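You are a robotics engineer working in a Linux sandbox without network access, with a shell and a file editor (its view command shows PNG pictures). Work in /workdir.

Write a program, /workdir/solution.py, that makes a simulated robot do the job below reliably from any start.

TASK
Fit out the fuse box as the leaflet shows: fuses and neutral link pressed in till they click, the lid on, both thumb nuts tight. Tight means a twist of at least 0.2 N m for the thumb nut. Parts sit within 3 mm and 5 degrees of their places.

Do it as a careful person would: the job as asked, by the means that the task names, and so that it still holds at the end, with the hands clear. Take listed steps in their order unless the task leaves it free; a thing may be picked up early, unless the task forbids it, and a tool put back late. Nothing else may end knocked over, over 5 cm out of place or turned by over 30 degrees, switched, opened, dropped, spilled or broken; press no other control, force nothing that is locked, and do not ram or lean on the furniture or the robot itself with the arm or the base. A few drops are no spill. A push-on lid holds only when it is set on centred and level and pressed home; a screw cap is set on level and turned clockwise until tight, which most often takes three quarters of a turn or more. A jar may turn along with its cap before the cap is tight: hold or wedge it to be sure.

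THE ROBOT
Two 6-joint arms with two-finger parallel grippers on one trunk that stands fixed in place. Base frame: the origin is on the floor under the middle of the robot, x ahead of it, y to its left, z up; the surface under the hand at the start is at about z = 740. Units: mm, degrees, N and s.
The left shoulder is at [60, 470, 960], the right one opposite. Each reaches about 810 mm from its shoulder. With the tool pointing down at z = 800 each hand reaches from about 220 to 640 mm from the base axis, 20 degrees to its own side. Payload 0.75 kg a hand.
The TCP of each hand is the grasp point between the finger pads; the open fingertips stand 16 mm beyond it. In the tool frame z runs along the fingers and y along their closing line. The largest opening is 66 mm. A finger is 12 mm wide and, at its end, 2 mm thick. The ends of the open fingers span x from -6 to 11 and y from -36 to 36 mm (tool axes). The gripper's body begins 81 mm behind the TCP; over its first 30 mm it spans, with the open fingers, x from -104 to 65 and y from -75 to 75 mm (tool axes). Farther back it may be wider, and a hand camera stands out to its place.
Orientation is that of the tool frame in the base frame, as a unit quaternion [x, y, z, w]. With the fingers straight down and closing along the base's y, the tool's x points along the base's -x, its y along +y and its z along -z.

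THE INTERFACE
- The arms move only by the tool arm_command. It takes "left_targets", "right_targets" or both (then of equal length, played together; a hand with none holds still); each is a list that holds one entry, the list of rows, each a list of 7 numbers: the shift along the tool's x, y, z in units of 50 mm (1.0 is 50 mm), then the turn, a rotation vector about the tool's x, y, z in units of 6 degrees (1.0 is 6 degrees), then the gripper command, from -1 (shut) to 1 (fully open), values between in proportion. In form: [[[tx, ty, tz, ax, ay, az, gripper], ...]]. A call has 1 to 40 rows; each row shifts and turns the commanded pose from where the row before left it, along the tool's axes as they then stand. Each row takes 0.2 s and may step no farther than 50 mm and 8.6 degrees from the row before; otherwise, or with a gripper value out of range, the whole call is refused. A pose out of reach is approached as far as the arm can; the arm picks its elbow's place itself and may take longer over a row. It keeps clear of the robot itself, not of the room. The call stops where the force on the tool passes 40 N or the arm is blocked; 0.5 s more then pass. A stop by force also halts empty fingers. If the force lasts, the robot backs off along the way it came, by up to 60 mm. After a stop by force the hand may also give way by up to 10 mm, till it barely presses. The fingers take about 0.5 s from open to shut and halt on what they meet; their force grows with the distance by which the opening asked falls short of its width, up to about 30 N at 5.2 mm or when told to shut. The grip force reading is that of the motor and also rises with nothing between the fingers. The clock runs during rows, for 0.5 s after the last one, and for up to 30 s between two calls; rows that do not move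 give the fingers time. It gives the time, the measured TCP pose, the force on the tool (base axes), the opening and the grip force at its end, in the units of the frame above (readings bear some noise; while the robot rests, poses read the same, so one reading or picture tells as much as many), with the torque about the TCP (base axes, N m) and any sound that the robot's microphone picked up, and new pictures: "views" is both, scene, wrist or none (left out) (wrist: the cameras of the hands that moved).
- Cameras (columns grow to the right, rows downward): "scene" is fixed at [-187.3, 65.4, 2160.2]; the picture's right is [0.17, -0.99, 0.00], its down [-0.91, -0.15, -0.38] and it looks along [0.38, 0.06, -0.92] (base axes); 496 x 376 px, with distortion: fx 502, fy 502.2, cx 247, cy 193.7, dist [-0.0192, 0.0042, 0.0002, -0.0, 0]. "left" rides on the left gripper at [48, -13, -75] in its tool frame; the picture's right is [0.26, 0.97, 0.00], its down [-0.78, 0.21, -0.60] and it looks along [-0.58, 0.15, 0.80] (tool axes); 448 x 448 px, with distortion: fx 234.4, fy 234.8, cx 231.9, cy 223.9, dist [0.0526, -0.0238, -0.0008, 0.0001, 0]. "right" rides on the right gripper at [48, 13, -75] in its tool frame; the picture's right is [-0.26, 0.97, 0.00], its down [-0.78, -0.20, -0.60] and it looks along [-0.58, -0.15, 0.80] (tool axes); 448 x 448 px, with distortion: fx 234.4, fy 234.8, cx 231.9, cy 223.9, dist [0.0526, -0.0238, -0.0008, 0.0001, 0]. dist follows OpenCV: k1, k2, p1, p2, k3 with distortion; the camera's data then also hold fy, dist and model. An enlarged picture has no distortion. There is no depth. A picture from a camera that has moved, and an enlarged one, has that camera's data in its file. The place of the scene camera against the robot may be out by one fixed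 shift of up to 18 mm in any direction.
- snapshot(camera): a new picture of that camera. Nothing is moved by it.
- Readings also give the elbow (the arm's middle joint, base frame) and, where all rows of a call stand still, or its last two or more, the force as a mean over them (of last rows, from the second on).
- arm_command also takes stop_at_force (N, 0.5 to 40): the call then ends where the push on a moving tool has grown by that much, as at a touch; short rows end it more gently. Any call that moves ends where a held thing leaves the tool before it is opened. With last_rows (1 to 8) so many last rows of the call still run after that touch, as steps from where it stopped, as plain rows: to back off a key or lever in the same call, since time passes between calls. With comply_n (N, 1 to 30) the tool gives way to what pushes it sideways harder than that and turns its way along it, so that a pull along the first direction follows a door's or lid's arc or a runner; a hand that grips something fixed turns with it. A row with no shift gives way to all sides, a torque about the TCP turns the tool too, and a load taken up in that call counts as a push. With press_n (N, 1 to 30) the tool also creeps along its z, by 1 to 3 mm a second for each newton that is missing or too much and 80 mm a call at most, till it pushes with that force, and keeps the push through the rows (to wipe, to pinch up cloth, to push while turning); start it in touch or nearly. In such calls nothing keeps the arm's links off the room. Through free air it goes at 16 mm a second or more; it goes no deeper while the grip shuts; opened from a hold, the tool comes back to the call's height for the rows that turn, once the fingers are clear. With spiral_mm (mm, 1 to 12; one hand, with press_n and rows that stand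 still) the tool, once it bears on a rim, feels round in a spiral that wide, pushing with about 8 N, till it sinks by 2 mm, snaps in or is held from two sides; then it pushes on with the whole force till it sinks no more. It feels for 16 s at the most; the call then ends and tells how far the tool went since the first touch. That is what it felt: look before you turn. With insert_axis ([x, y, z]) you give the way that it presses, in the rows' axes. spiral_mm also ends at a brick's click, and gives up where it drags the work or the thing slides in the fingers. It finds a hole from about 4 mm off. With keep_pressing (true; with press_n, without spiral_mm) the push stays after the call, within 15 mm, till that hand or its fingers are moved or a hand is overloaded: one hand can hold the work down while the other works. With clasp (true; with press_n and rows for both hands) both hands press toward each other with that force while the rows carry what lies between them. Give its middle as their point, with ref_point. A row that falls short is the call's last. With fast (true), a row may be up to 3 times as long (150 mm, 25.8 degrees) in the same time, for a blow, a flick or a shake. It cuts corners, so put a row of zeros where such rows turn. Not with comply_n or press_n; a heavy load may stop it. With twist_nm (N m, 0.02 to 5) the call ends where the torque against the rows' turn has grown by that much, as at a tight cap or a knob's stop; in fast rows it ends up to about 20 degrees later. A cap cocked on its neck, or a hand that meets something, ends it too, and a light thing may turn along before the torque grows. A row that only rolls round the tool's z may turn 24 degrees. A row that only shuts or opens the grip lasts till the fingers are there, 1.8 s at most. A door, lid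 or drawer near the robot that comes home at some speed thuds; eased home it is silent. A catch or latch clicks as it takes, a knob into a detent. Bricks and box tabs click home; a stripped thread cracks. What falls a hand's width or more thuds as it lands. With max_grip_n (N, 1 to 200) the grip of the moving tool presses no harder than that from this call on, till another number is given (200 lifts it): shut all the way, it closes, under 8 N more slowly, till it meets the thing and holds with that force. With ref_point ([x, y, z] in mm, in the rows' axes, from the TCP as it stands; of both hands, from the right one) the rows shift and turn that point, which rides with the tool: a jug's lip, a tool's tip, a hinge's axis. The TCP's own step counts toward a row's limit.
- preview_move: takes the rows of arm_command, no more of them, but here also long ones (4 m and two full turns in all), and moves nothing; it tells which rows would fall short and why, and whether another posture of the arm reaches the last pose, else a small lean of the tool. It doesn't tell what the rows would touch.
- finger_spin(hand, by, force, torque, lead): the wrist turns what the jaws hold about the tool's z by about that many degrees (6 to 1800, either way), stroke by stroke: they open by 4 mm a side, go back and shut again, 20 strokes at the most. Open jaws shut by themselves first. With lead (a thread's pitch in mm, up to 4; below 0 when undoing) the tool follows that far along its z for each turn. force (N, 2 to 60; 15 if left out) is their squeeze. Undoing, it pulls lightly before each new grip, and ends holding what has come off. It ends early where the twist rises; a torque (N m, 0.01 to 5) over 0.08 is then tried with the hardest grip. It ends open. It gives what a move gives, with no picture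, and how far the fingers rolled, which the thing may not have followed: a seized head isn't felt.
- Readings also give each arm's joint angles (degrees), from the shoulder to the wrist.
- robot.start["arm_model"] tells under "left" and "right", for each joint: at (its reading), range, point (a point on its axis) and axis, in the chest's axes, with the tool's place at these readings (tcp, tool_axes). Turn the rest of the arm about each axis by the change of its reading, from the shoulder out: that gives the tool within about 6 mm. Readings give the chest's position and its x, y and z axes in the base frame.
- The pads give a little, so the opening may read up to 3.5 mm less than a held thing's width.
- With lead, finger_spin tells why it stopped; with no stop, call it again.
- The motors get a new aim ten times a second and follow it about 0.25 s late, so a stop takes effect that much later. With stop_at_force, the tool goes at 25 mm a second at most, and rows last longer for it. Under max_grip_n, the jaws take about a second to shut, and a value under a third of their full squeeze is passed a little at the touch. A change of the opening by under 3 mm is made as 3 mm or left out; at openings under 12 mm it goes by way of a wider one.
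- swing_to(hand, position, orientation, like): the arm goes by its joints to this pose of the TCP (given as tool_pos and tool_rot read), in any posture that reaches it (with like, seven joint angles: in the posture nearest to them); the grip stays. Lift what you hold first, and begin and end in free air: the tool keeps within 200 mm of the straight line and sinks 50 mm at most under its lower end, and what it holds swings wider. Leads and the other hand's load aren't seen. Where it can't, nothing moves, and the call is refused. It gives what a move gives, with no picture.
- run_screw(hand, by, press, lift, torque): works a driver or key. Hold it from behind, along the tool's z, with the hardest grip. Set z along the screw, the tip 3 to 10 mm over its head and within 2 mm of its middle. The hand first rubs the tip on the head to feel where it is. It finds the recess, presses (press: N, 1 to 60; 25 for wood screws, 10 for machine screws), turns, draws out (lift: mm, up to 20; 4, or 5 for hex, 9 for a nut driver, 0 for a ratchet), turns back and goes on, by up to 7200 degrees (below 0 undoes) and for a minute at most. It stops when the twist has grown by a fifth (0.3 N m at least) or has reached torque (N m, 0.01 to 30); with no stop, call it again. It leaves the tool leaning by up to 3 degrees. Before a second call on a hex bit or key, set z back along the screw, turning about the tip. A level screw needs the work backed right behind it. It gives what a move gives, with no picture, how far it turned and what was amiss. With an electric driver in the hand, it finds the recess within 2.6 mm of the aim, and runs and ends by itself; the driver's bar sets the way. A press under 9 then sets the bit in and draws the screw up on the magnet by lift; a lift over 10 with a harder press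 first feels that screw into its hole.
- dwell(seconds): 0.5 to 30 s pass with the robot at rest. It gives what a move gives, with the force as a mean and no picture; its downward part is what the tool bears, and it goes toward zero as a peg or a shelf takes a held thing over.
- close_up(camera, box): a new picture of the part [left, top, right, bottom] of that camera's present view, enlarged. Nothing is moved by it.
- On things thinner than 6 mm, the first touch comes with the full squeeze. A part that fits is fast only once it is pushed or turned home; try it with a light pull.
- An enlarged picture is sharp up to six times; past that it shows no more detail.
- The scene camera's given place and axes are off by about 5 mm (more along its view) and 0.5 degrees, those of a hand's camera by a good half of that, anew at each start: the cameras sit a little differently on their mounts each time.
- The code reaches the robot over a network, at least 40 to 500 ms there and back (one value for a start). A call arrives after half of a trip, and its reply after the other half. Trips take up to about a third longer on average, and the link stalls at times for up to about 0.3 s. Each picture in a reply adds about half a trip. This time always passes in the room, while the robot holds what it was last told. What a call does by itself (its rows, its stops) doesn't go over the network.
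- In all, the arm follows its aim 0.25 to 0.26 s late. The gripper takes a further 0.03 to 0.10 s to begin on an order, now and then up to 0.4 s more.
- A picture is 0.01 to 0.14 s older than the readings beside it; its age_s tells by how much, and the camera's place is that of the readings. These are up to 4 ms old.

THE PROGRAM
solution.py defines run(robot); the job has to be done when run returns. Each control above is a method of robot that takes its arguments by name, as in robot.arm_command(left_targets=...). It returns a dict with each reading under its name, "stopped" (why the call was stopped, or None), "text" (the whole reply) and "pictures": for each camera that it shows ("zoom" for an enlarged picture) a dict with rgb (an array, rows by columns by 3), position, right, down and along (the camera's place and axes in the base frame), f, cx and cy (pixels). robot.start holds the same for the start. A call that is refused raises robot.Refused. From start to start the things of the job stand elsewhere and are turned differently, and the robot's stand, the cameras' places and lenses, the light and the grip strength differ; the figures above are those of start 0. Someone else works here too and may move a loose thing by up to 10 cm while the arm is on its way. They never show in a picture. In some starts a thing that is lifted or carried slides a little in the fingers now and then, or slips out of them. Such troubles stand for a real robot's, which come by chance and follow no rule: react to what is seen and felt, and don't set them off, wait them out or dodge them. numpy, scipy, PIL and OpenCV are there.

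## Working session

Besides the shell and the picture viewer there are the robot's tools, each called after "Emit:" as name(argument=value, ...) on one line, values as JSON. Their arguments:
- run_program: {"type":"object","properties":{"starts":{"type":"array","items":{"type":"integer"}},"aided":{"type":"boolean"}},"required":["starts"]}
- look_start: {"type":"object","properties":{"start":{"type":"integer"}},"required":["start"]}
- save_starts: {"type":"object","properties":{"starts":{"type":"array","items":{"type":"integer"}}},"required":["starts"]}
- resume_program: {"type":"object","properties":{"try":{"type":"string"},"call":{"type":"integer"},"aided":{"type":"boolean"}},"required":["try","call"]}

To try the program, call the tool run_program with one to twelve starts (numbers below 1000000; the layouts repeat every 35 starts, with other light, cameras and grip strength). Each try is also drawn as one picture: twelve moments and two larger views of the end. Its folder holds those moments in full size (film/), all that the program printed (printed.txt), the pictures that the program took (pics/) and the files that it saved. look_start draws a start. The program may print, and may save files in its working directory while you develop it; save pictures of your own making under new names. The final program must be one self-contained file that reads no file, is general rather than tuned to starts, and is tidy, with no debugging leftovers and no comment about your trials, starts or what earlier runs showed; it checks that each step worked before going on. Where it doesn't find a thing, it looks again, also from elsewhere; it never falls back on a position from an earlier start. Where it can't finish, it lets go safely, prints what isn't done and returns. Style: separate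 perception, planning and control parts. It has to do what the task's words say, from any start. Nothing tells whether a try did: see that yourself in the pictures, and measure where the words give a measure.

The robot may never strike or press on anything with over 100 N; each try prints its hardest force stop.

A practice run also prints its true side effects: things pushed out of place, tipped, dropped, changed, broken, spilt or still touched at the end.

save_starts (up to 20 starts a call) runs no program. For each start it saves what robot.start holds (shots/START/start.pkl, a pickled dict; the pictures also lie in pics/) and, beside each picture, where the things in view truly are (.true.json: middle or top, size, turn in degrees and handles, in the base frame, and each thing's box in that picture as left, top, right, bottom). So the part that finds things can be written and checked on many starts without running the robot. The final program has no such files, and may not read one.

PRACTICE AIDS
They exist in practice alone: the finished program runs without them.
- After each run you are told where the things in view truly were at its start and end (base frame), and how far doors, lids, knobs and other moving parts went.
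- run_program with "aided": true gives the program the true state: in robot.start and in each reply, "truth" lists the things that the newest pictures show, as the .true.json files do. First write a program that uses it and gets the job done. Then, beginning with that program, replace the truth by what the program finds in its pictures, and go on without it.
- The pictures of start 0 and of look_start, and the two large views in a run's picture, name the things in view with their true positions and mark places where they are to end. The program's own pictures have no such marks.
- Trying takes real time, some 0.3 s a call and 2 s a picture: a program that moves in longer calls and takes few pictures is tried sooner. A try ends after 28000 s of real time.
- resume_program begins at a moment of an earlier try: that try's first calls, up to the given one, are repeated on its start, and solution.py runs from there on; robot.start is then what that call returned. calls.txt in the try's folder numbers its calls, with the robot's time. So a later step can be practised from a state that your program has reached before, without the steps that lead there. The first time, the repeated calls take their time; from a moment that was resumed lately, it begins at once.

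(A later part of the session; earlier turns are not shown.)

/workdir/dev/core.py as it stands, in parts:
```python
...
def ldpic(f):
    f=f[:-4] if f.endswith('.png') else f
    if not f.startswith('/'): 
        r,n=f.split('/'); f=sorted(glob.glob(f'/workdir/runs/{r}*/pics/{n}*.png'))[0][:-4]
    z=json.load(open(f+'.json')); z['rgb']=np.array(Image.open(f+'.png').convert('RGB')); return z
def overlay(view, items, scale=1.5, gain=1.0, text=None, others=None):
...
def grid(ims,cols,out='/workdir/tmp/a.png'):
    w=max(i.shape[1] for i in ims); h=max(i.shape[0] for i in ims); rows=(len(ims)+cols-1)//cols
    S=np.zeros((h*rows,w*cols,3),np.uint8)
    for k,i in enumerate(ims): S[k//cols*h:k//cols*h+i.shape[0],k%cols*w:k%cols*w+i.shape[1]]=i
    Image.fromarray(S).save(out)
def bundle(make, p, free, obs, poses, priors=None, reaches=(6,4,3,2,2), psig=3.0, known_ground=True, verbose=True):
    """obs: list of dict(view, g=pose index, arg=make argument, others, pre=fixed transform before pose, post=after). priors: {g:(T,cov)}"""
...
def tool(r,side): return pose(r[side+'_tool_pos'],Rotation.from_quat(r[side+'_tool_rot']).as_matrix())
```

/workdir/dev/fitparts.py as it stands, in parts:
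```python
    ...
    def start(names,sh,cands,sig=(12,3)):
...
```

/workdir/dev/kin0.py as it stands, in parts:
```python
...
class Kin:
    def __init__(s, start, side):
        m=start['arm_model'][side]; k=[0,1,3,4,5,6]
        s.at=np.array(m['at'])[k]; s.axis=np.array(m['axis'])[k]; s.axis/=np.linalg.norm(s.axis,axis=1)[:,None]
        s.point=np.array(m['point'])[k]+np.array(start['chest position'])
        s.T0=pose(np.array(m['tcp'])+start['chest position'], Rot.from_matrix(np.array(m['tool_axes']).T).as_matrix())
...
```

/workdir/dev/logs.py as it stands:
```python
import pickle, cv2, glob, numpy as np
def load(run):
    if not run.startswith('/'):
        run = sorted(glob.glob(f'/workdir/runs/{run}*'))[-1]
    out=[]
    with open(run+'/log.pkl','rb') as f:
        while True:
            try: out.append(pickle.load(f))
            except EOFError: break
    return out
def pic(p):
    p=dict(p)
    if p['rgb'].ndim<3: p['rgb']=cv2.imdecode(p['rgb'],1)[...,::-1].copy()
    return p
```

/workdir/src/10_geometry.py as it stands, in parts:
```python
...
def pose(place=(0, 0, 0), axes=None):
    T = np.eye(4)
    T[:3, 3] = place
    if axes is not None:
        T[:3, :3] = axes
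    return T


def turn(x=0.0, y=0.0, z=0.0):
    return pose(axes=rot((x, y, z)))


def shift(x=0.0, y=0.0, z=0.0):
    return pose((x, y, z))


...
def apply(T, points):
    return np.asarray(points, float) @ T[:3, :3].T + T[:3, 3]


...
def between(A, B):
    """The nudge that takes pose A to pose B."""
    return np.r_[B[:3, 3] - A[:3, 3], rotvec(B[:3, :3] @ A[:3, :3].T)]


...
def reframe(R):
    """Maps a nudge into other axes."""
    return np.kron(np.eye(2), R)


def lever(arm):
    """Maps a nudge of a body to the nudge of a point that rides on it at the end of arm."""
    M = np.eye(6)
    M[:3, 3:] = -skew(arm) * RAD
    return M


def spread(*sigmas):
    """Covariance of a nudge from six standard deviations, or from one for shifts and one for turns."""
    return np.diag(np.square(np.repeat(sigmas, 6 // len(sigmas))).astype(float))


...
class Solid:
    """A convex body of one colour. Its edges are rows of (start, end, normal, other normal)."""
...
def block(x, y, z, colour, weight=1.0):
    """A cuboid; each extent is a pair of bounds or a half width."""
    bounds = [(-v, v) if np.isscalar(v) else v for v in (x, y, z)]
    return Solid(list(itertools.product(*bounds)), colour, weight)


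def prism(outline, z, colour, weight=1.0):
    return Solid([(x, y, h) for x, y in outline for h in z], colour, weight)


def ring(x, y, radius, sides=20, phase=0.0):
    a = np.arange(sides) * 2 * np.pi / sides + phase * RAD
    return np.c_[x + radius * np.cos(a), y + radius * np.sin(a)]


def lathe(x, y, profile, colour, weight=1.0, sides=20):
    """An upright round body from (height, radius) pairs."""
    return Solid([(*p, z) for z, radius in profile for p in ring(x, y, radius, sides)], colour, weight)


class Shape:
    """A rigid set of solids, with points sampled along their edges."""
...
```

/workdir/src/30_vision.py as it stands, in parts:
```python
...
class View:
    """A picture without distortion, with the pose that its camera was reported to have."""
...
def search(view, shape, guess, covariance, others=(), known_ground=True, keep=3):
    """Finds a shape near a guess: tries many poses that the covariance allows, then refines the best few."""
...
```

View /workdir/tmp/b.png

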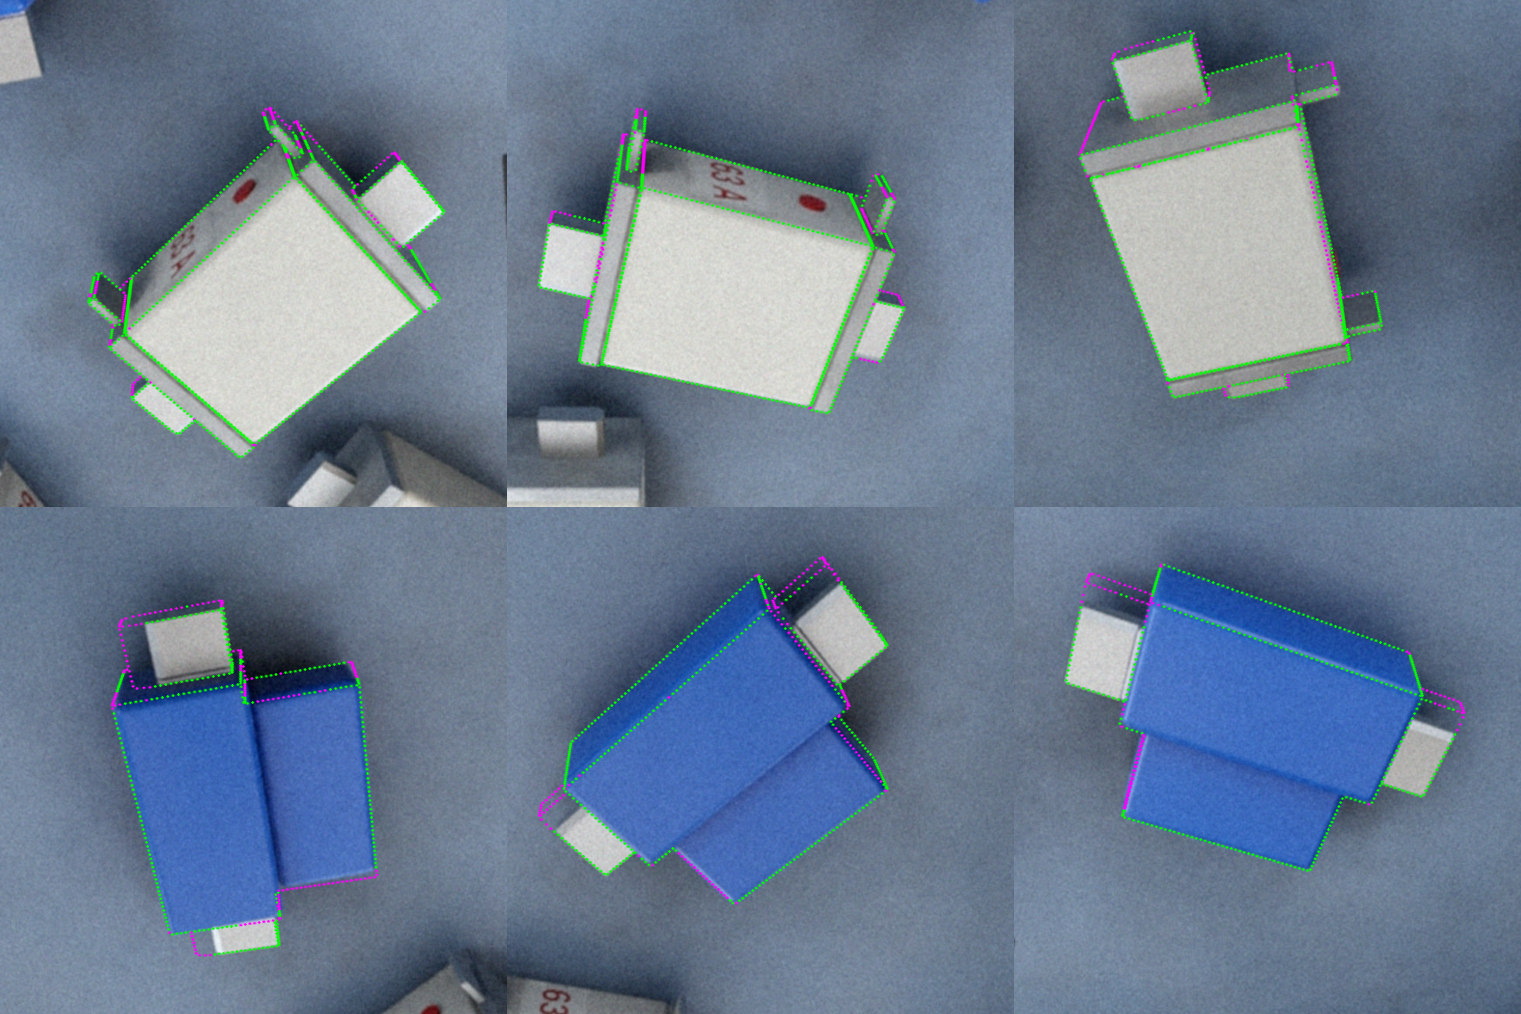

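```bash
cd /workdir/dev
cat > fitlid.py <<'EOF'
from fitparts import *
LID=(150,162,168)
def lid(p):
    g=type('P',(),p); S=[block(95,106,(g.z0,g.h),LID),block(g.hw,g.hl,(g.h,76),(205,205,200))]
    def tri(r): return [(g.tx+r,0),(g.tx-r/2,r*g.k),(g.tx-r/2,-r*g.k)]
    S.append(prism(tri(g.r1),(g.h,g.h+.1),(65,65,60))); S.append(prism(tri(g.r2),(g.h,g.h+.2),(215,195,45)))
    for s in (-1,1):
        S.append(lathe(s*g.sx,s*g.sy,((g.h,g.ro),(g.h+.1,g.ro)),(200,202,200),sides=16)); S.append(lathe(s*g.sx,s*g.sy,((g.h,g.ri),(g.h+.2,g.ri)),(100,122,148),sides=12))
    return Shape(S,1.5)
P=dict(z0=0,h=54,hw=7,hl=35,tx=-42,r1=28,r2=22,k=0.866,sx=80,sy=90,ro=8,ri=4.5)
vs=[View(ldpic(n)) for n in ('003/019','005/133','005/136','005/139')]
W=shift(548,611,740)@turn(z=-4)
for rnd in range(3):
    sh=lid(P); ps=[]
    for i,v in enumerate(vs):
        G=inv(v.pose)@W; L=lever(G[:3,3]); f=search(v,sh,G,L@spread(6,2.5)@L.T+spread(1,1) if i else spread(8,.6),keep=8); ps.append(f.pose); print(round(f.support,2),end=' ')
    obs=[dict(view=v,g=i) for i,v in enumerate(vs)]
    P,ps=bundle(lid,P,[k for k in P if k not in ('z0',)],obs,ps,reaches=(8,6,5,4,3,3,2,2),psig=3)
out=[overlay(v,[(lid(P),T)],1.0) for v,T in zip(vs[:3],ps)]
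# rack
def rack(p):
    g=type('P',(),p); S=[block(g.x,g.y,(0,g.z),(110,75,35))]
    for k in (-1,0,1):
        for s in (-1,1): S.append(block(g.rx,sorted((k*g.p+s*g.ri,k*g.p+s*g.ro)),(g.z,g.rz),(100,65,28)))
    return Shape(S,1.5)
R=dict(x=30,y=62,z=6,rx=30,p=43,ri=2.5,ro=8,rz=20)
plate=Shape([block(44,1.5,(0,66),ORANGE)],1.5)
vs=[View(ldpic(n)) for n in ('003/017','005/104','005/107')]
W=shift(513,14,740); ps=[];oth=[]
for i,v in enumerate(vs):
    G=inv(v.pose)@W; L=lever(G[:3,3])
    both=Shape(rack(R).solids+[Solid(apply(shift(0,y,6),plate.points),ORANGE) for y in (-43,0,43)],2)
    f=search(v,both,G,L@spread(6,2.5)@L.T+spread(1,1) if i else spread(8,.6),keep=8); ps.append(f.pose); o=[]
    for y in (-43,0,43):
        G=f.pose@shift(0,y,6); F=reframe(G[:3,:3]); pf=search(v,plate,G,F@spread(1,1.5,1,4,.5,1)@F.T,[(rack(R),f.pose)]); o.append((plate,pf.pose)); print(round(pf.support,2),between(np.eye(4),inv(f.pose)@pf.pose))
    oth.append(o)
R,ps=bundle(rack,R,[k for k in R if k!='z'],[dict(view=v,g=i,others=oth[i]) for i,v in enumerate(vs)],ps,{i:(T,spread(1,.3)) for i,T in enumerate(ps)},reaches=(8,6,5,4,3,3,2,2))
out+=[overlay(v,[(rack(R),T)]+o,1.0,1.5) for v,T,o in zip(vs,ps,oth)]
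grid(out,3)
ims=[]
for n in ('004/139','004/136'):
    im=ldpic(n)['rgb']; m=(im[...,0]>90)&(im[...,0]>2.5*im[...,1].astype(int))&(im[...,0]>2.5*im[...,2].astype(int)); m[:250]=0
    y,x=np.nonzero(m); print(n,len(x))
    if len(x): cx,cy=int(np.median(x)),int(np.median(y)); ims.append(cv2.resize(im[cy-20:cy+20,cx-20:cx+20],None,fx=8,fy=8,interpolation=cv2.INTER_CUBIC))
grid(ims,2,'/workdir/tmp/b.png')
EOF
python3 fitlid.py
```

```text
0.47 0.46 0.46 0.37 h=52.79(±0.3), hw=6.76, hl=34.23, tx=-48.01(±0.2), r1=20.76(±0.2), r2=15.59(±0.2), k=0.82, sx=80.46, sy=90.48, ro=4.48, ri=4.55
0.64 0.56 0.62 0.54 h=52.92(±0.2), hw=6.82, hl=34.24, tx=-51.19, r1=24.14, r2=18.86, k=0.81, sx=80.46, sy=90.50, ro=4.49, ri=4.56
0.7 0.62 0.66 0.59 h=52.91(±0.2), hw=6.82, hl=34.24, tx=-51.15, r1=24.23, r2=18.93, k=0.81, sx=80.47, sy=90.50, ro=4.49, ri=4.55
0.68 [  0.02 -45.27   6.08  -2.27  -0.    -0.03]
0.62 [ 0.93 -0.16  6.44  3.11  0.19  0.09]
0.52 [-0.01 42.83  6.    0.56  0.01 -1.46]
0.61 [ -0.8  -45.33   5.25  -2.53  -0.77  -0.57]
0.6 [-0.85 -0.63  5.6   1.93 -0.61 -0.43]
0.36 [-0.29 43.77  6.16  1.43 -0.14  0.58]
0.55 [  1.4  -44.62   6.31  -3.15   0.03  -0.41]
0.53 [ 0.41 -0.75  5.45  1.5  -0.02  0.3 ]
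0.6 [ 0.07 43.    6.26  0.33 -0.3   0.05]
x=33.38, y=61.64, rx=33.71, p=44.74, ri=1.25, ro=8.88, rz=21.68(±0.2)
004/139 1848
004/136 444
```

View /workdir/tmp/a.png

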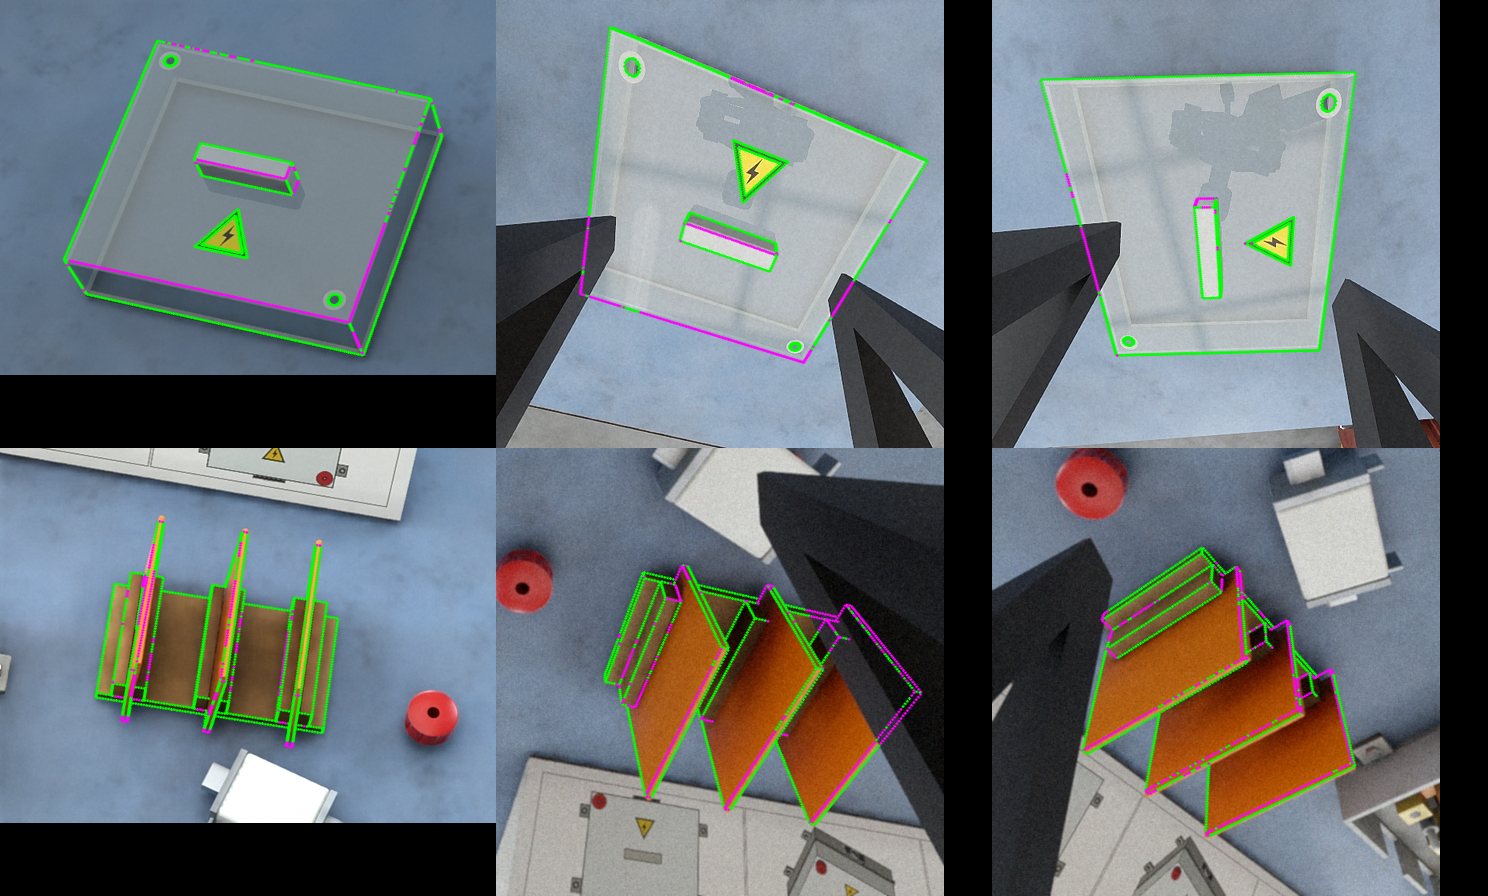

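```bash
cd /workdir; cat > src/20_shapes.py <<'EOF'


# =====================================================================================
# What the things look like. In the box's frame x points to the wall with the two narrow
# notches, y toward L1 and z up from the table. A part's origin is under its middle.
# =====================================================================================

GREY, FLOOR, CERAMIC = (140, 141, 136), (125, 122, 114), (200, 197, 186)
BRASS, COPPER, STEEL = (215, 185, 80), (185, 110, 55), (190, 190, 190)
WHITE, METAL, BLUE, BLACK = (205, 203, 195), (155, 155, 155), (40, 85, 175), (38, 38, 40)
RED, YELLOW, GREEN, ORANGE = (165, 30, 32), (195, 175, 35), (45, 150, 60), (190, 105, 20)
WOOD, SMOKE, FINGER = (110, 75, 35), (150, 162, 168), (45, 45, 47)

SIGNS = (-1, 1)
WAYS = (72.0, 24.0, -24.0, -72.0)
GUIDES = (48.0, 0.0, -48.0)
POSTS = ((80.0, 90.0), (-80.0, -90.0))
WALL_TOP, LID_HEIGHT, STUD_TOP = 35.5, 52.5, 97.3
RACK_SLOTS = (45.0, 0.0, -45.0)


def span(sign, low, high):
    return sorted((sign * low, sign * high))


def bar(x, section, colour, weight=1.0):
    """A body along x from its cross-section, given as (y, z) pairs."""
    return Solid([(end, y, z) for end in x for y, z in section], colour, weight)


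def box_shape():
    solids = [block(91.1, 102.1, (0, 6), FLOOR, 0)]
    for s in SIGNS:
        solids += [block(95, span(s, 102.1, 106), (0, WALL_TOP), GREY),
                   block(span(s, 91.1, 95), 102.1, (0, 10), GREY),
                   block((-95, -91.1), span(s, 22.6, 102.1), (10, WALL_TOP), GREY)]
        solids += [block((x - 10.7, x + 10.7), span(s, 106, 123.3), (0, 4.5), GREY, 0.4) for x in (-60, 60)]
    solids += [block((91.1, 95), y, (10, WALL_TOP), GREY) for y in ((-102.1, -48.7), (-19.3, 15.3), (44.7, 102.1))]
    for y in WAYS:
        solids.append(block(41.8, (y - 14.8, y + 14.8), (6, 15.2), CERAMIC))
        for s in SIGNS:
            solids += [block(span(s, 49.2, 66.8), (y - 7.8, y + 7.8), (6, 29.7), BRASS),
                       prism(ring(s * 58, y, 4.3, 6, 30), (29.7, 29.9), (115, 100, 85)),
                       block(span(s, 38.9, 49.2), (y - 5.8, y + 5.8), (15.2, 18.5), COPPER)]
            jaw = ((3.4, 15.2), (6.4, 15.2), (6.4, 42.6), (5.5, 42.6), (3.4, 38.9))
            solids += [bar(span(s, 29.65, 38.9), [(y + t * a, z) for a, z in jaw], COPPER) for t in SIGNS]
    for y, s in itertools.product(GUIDES, SIGNS):
        cheek = ((1.9, 6), (4.95, 6), (4.95, 27.9), (1.9, 24.2))
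        solids += [bar(span(s, 35.1, 44.55), [(y + t * a, z) for a, z in cheek], GREY, 0.5) for t in SIGNS]
        solids.append(block(span(s, 44.55, 46.8), (y - 4.95, y + 4.95), (6, 27.9), GREY, 0.5))
        if y:
            solids += [lathe(s * 58, y, ((6, 5.5), (29.9, 5.5)), (150, 151, 147), 0.4),
                       lathe(s * 58, y, ((29.9, 3.05), (40.9, 3.05), (43.1, 1.75)), (165, 166, 162), 0.4, 14)]
    for x, y in POSTS:
        solids += [lathe(x, y, ((6, 6.6), (84.7, 6.6)), (150, 151, 147)),
                   lathe(x, y, ((84.7, 2.7), (94.5, 2.7), (STUD_TOP, 2.0)), STEEL, 0.6, 14)]
    return Shape(solids, 2.5)


def blades(start):
    section = [(t * y, z) for t in SIGNS for y, z in ((3, 23.9), (3, 11), (2, 8.9))]
    return [bar(span(s, start, 39), section, WHITE) for s in SIGNS]


def fuse_shape():
    solids = [block(23.4, 14.1, (0.2, 39.8), WHITE), *blades(27.9)]
    for s in SIGNS:
        solids += [block(span(s, 23.4, 27.9), 14.5, (0, 39.8), METAL),
                   block(span(s, 24.7, 26.5), 7, (39.8, 47.8), METAL, 0.6)]
    return Shape(solids, 1.2)


def link_shape():
    return Shape([block(27.2, 10.8, (0.3, 25.7), BLUE), block(21.8, 6.8, (25.7, 47.7), BLUE), *blades(27.2)], 1.2)


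def grommet_shape(half):
    flange = ((8.95, 0), (8.95, 25.5), (3.55, 25.5), (2.6, 23), (2.6, 2.5), (3.55, 0))
    solids = [bar((-half, half), [(s * y, z) for y, z in flange], BLACK) for s in SIGNS]
    return Shape([*solids, block(half - 5, 2.55, (0, 25.5), BLACK)], 1.0)


def cover_shape(colour):
    holes = [lathe(x, 0, ((7, 3.5), (7.1, 3.5)), (50, 50, 35), 1.0, 14) for x in (-48, 48)]
    return Shape([block(82, 10, (0, 7), colour), block(21.7, 5.7, (7, 23.8), colour, 0.6), *holes], 1.2)


def nut_shape():
    return Shape([lathe(0, 0, ((7.7, 13.5), (20, 13.5)), RED, 1.0, 28), lathe(0, 0, ((0, 7), (7.7, 7)), RED, 0.3),
                  lathe(0, 0, ((20, 3.1), (20.1, 3.1)), (45, 15, 15), 1.0, 14)], 1.2)


def lid_shape():
    top = LID_HEIGHT
    solids = [block(94.6, 105.6, (0, top), SMOKE, 0.5), block(6.8, 34.2, (top, 75.6), WHITE)]
    for radius, lift, colour in ((24.1, 0.1, (65, 65, 60)), (18.8, 0.2, (215, 195, 45))):
        corners = [(radius, 0), (-radius / 2, 0.81 * radius), (-radius / 2, -0.81 * radius)]
        solids.append(prism(np.array(corners) - (50.9, 0), (top, top + lift), colour, 2.0))
    for x, y in POSTS:
        solids += [lathe(x, y, ((top, 7.5), (top + 0.1, 7.5)), (200, 202, 200), 1.5),
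                   lathe(x, y, ((top, 4.5), (top + 0.2, 4.5)), (120, 130, 140), 2.0, 16)]
    return Shape(solids, 1.6)


def rack_shape():
    rails = [block(33.7, span(s, 2, 8.9) + np.array(y), (6, 21.8), (100, 65, 28)) for y in RACK_SLOTS for s in SIGNS]
    return Shape([block(33.7, 61.8, (0, 6), WOOD), *rails], 2.0)


def finger_shape(gap):
    """Both fingers in the tool's frame. Only their fronts are true enough to be fitted."""
    sections = ((16, -0.45, 9.5, -0.4, 0.5), (-25, -14.8, 17.7, 3.4, 18.5), (-38, -20, 21, 4.5, 24),
                (-52, -25, 30, 6, 26), (-66, -25, 28, 7, 25))
    solids = [Solid([(x, s * (gap / 2 + y), z) for z, x0, x1, y0, y1 in part for x in (x0, x1) for y in (y0, y1)],
                    FINGER, weight)
              for s in SIGNS for part, weight in ((sections[:2], 1), (sections[1:3], 0), (sections[2:], 0))]
    shape = Shape(solids, 1.0)
    shape.weight = np.where(shape.sample[:, 2] > -23, shape.weight, 1e-6)
    return shape


BOX, RACK = box_shape(), rack_shape()
EOF
cat > src/40_kinematics.py <<'EOF'


# =====================================================================================
# Kinematics of one arm, as its motors read it. All functions take stacks of postures.
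# =====================================================================================

REAL_JOINTS = [0, 1, 3, 4, 5, 6]


def about(axis, degrees):
    """Stack of rotations about the y (1) or z (2) axis."""
    c, s = np.cos(degrees * RAD), np.sin(degrees * RAD)
    R = np.zeros(np.shape(degrees) + (3, 3))
    i, j = (axis + 1) % 3, (axis + 2) % 3
    R[..., axis, axis], R[..., i, i], R[..., j, j], R[..., j, i], R[..., i, j] = 1, c, c, s, -s
    return R


class Kinematics:
    def __init__(self, start, side):
        model = start["arm_model"][side]
        points = np.array(model["point"])
        self.range = np.array(model["range"])[REAL_JOINTS]
        self.sense = np.sign(model["axis"][0][2])
        self.shoulder = points[1] + start["chest position"]
        upper = points[3] - points[1]
        self.upper = np.linalg.norm(upper)
        self.crank = np.degrees(np.arctan2(60, 300))
        self.fore = np.linalg.norm(points[5] - points[3])
        self.hand = np.linalg.norm(np.array(model["tcp"]) - points[5])

    def chain(self, q):
        """The elbow, the wrist, the tool's pose and the six joint axes."""
        q = np.asarray(q, float)
        base = about(2, self.sense * q[..., 0])
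        fore = base @ about(1, q[..., 1] + q[..., 2])
        rolled = fore @ about(2, self.sense * q[..., 3])
        R = rolled @ about(1, q[..., 4]) @ about(2, self.sense * q[..., 5])
        elbow = self.shoulder + self.upper * (base @ about(1, q[..., 1] + self.crank))[..., 2]
        wrist = elbow + self.fore * fore[..., 2]
        T = np.zeros(q.shape[:-1] + (4, 4))
        T[..., :3, :3], T[..., :3, 3], T[..., 3, 3] = R, wrist + self.hand * R[..., 2], 1
        axes = np.stack([self.sense * base[..., 2], base[..., 1], base[..., 1],
                         self.sense * fore[..., 2], rolled[..., 1], self.sense * R[..., 2]], axis=-2)
        return elbow, wrist, T, axes

    def forward(self, q):
        return self.chain(q)[2]

    def jacobian(self, q):
        """The tool's nudge for a degree of each joint."""
        elbow, wrist, T, axes = self.chain(q)
        points = np.array([self.shoulder, self.shoulder, elbow, wrist, wrist, wrist])
        return np.vstack([np.cross(axes, T[:3, 3] - points).T * RAD, axes.T])

    def inverse(self, T):
        """Joint angles with the elbow up and the wrist bent down; NaN where the pose is out of reach."""
        R = T[..., :3, :3]
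        x, y, z = np.moveaxis(T[..., :3, 3] - self.hand * R[..., 2] - self.shoulder, -1, 0)
        distance = np.sqrt(x * x + y * y + z * z)
        with np.errstate(invalid="ignore"):
            bend = np.arccos((distance ** 2 - self.upper ** 2 - self.fore ** 2) / (2 * self.upper * self.fore))
        lean = (np.arctan2(np.hypot(x, y), z)
                - np.arctan2(self.fore * np.sin(bend), self.upper + self.fore * np.cos(bend))) / RAD
        swing, slope = np.arctan2(y, x) / RAD, lean + bend / RAD
        W = np.swapaxes(about(2, swing) @ about(1, slope), -1, -2) @ R
        return np.stack([self.sense * swing, lean - self.crank, bend / RAD + self.crank,
                         self.sense * np.arctan2(W[..., 1, 2], W[..., 0, 2]) / RAD,
                         np.arccos(np.clip(W[..., 2, 2], -1, 1)) / RAD,
                         self.sense * np.arctan2(W[..., 2, 1], -W[..., 2, 0]) / RAD], axis=-1)
EOF
cat > dev/a2.py <<'EOF'
from core import *
log=load('004'); st=log[0][3]
for side in ('left','right'):
  for i in range(3):
    s=pickle.load(open(f'/workdir/shots/{i}/start.pkl','rb')); K=Kinematics(s,side); q=np.array(s['arm_model'][side]['at'])[REAL_JOINTS]
    print(side,K.upper,K.fore,K.hand,K.inverse(tool(s,side))-q, between(K.forward(q),tool(s,side)))
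K=Kinematics(st,'left'); C=tool(st,'left'); E=[];F=[];Js=[]
for n,name,kw,r in log[1:86]:
    if name=='arm_command':
        for row in kw['left_targets'][0]: C=C@pose(np.array(row[:3])*50,rot(np.array(row[3:6])*6))
        q=K.inverse(tool(r,'left')); E.append(K.inverse(C)-q); F.append(np.r_[r['left_force'],r['left_torque']]); Js.append(K.jacobian(q))
E=np.array(E);F=np.array(F)
A=np.c_[E,np.ones(len(E))]; c=np.linalg.lstsq(A,F,rcond=None)[0]; print(c.T); print((A@c-F).std(0))
J=Js[20].copy(); J[:3]/=RAD*1000
print(np.linalg.inv(J).T)
for k in (3,4): 
    tau=np.array([(j[:3]/RAD/1000).T@f[:3] for j,f in zip(Js,F)])
c=np.linalg.lstsq(A,tau,rcond=None)[0]; print(c.T); print((A@c-tau).std(0))
EOF
cd dev; python3 a2.py
```

```text
left 305.89418104959105 299.98923314012455 199.72766458355235 [ 0.03 -0.06  0.05 -0.04  0.01  0.08] [-0.25  0.18  0.18  0.03 -0.03  0.04]
left 305.88770815447947 299.9687650406288 199.7245352979949 [ 0.03 -0.12  0.13 -0.07 -0.06  0.05] [-0.18  0.31  0.27 -0.01 -0.09  0.03]
left 305.8519249571596 300.0286153019408 199.72345881242893 [ 0.02 -0.04  0.03 -0.03  0.02  0.02] [-0.2   0.1   0.16  0.03 -0.02 -0.  ]
right 305.92008760459 299.94616183575346 199.73006784157462 [-0.02 -0.2   0.27  0.03 -0.11  0.02] [-0.6  -0.59  0.15  0.06 -0.01 -0.04]
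right 305.86127574441326 299.969248423901 199.71326946399932 [ 0.04 -0.07  0.08 -0.06 -0.03  0.08] [-0.21 -0.19  0.07 -0.02 -0.07 -0.05]
right 305.824312310189 300.03778095433245 199.72165631197834 [ 0.   -0.12  0.13 -0.04 -0.05  0.06] [-0.2  -0.44  0.16 -0.01 -0.05 -0.06]
[[-0.08 -5.27 10.01 -1.94  6.51 -0.98 -1.31]
 [ 2.11  3.83 -6.75  2.59 -4.49  0.62  1.35]
 [ 0.64  2.57  4.19 -0.64  1.03 -0.24 -0.39]
 [-0.05 -0.02  0.18  0.17  0.    0.03  0.06]
 [ 0.14 -0.04  0.28 -0.1   0.05 -0.11 -0.03]
 [ 0.06  0.   -0.   -0.04  0.   -0.05 -0.01]]
[1.52 1.15 0.58 0.06 0.08 0.02]
[[-1.33  2.45 -3.89 -0.01  1.43 -1.33]
 [-1.88 -1.74  2.75 -0.02 -1.02 -1.88]
 [-0.   -1.35 -1.51  0.    2.87 -0.01]
 [ 0.38  0.35 -0.55 -0.89  0.78  0.74]
 [-0.27  0.49 -0.78  0.63  1.1  -0.53]
 [-0.    0.   -0.    0.01  0.    0.99]]
[[-0.77 -0.03 -0.15 -0.42 -0.06  0.05 -0.15]
 [-0.31 -0.7  -2.55  0.47 -0.93  0.2   0.27]
 [ 0.2   1.41 -5.05  1.12 -2.86  0.43  0.68]
 [-0.33 -0.02 -0.05 -0.19  0.    0.02 -0.06]
 [ 0.27  1.3  -2.4   0.6  -1.57  0.22  0.36]
 [-0.    0.    0.    0.    0.    0.    0.  ]]
[0.22 0.32 0.68 0.09 0.36 0.  ]
```

```bash
cd /workdir; ls -la; ls src dev runs shots
```

```text
total 48
drwxr-xr-x  9 agent agent 4096 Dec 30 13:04 .
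drwxr-xr-x 22 root  root  4096 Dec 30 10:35 ..
drwxr-xr-x  2 agent agent 4096 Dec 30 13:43 dev
drwxr-xr-x  2 agent agent 4096 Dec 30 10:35 pics
drwxr-xr-x  6 agent agent 4096 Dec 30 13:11 runs
drwxr-xr-x 22 agent agent 4096 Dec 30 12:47 shots
-rw-r--r--  1 agent agent 4981 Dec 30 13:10 solution.py
drwxr-xr-x  2 agent agent 4096 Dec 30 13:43 src
drwxr-xr-x  3 agent agent 4096 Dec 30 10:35 start0
drwxr-xr-x  2 agent agent 4096 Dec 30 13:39 tmp
dev:
a1.py
a2.py
base0.py
core.py
e1.py
e2.py
fitbox.py
fitbox2.py
fitbox3.py
fitfinger.py
fitfinger2.py
fitlid.py
fitparts.py
fitparts2.py
kin0.py
logs.py
m1.py
m2.py
rec.py

runs:
002_start1
003_start0
004_start0
005_start0

shots:
0
1
10
11
12
13
14
15
16
17
18
19
2
3
4
5
6
7
8
9

src:
10_geometry.py
20_shapes.py
30_vision.py
40_kinematics.py
```

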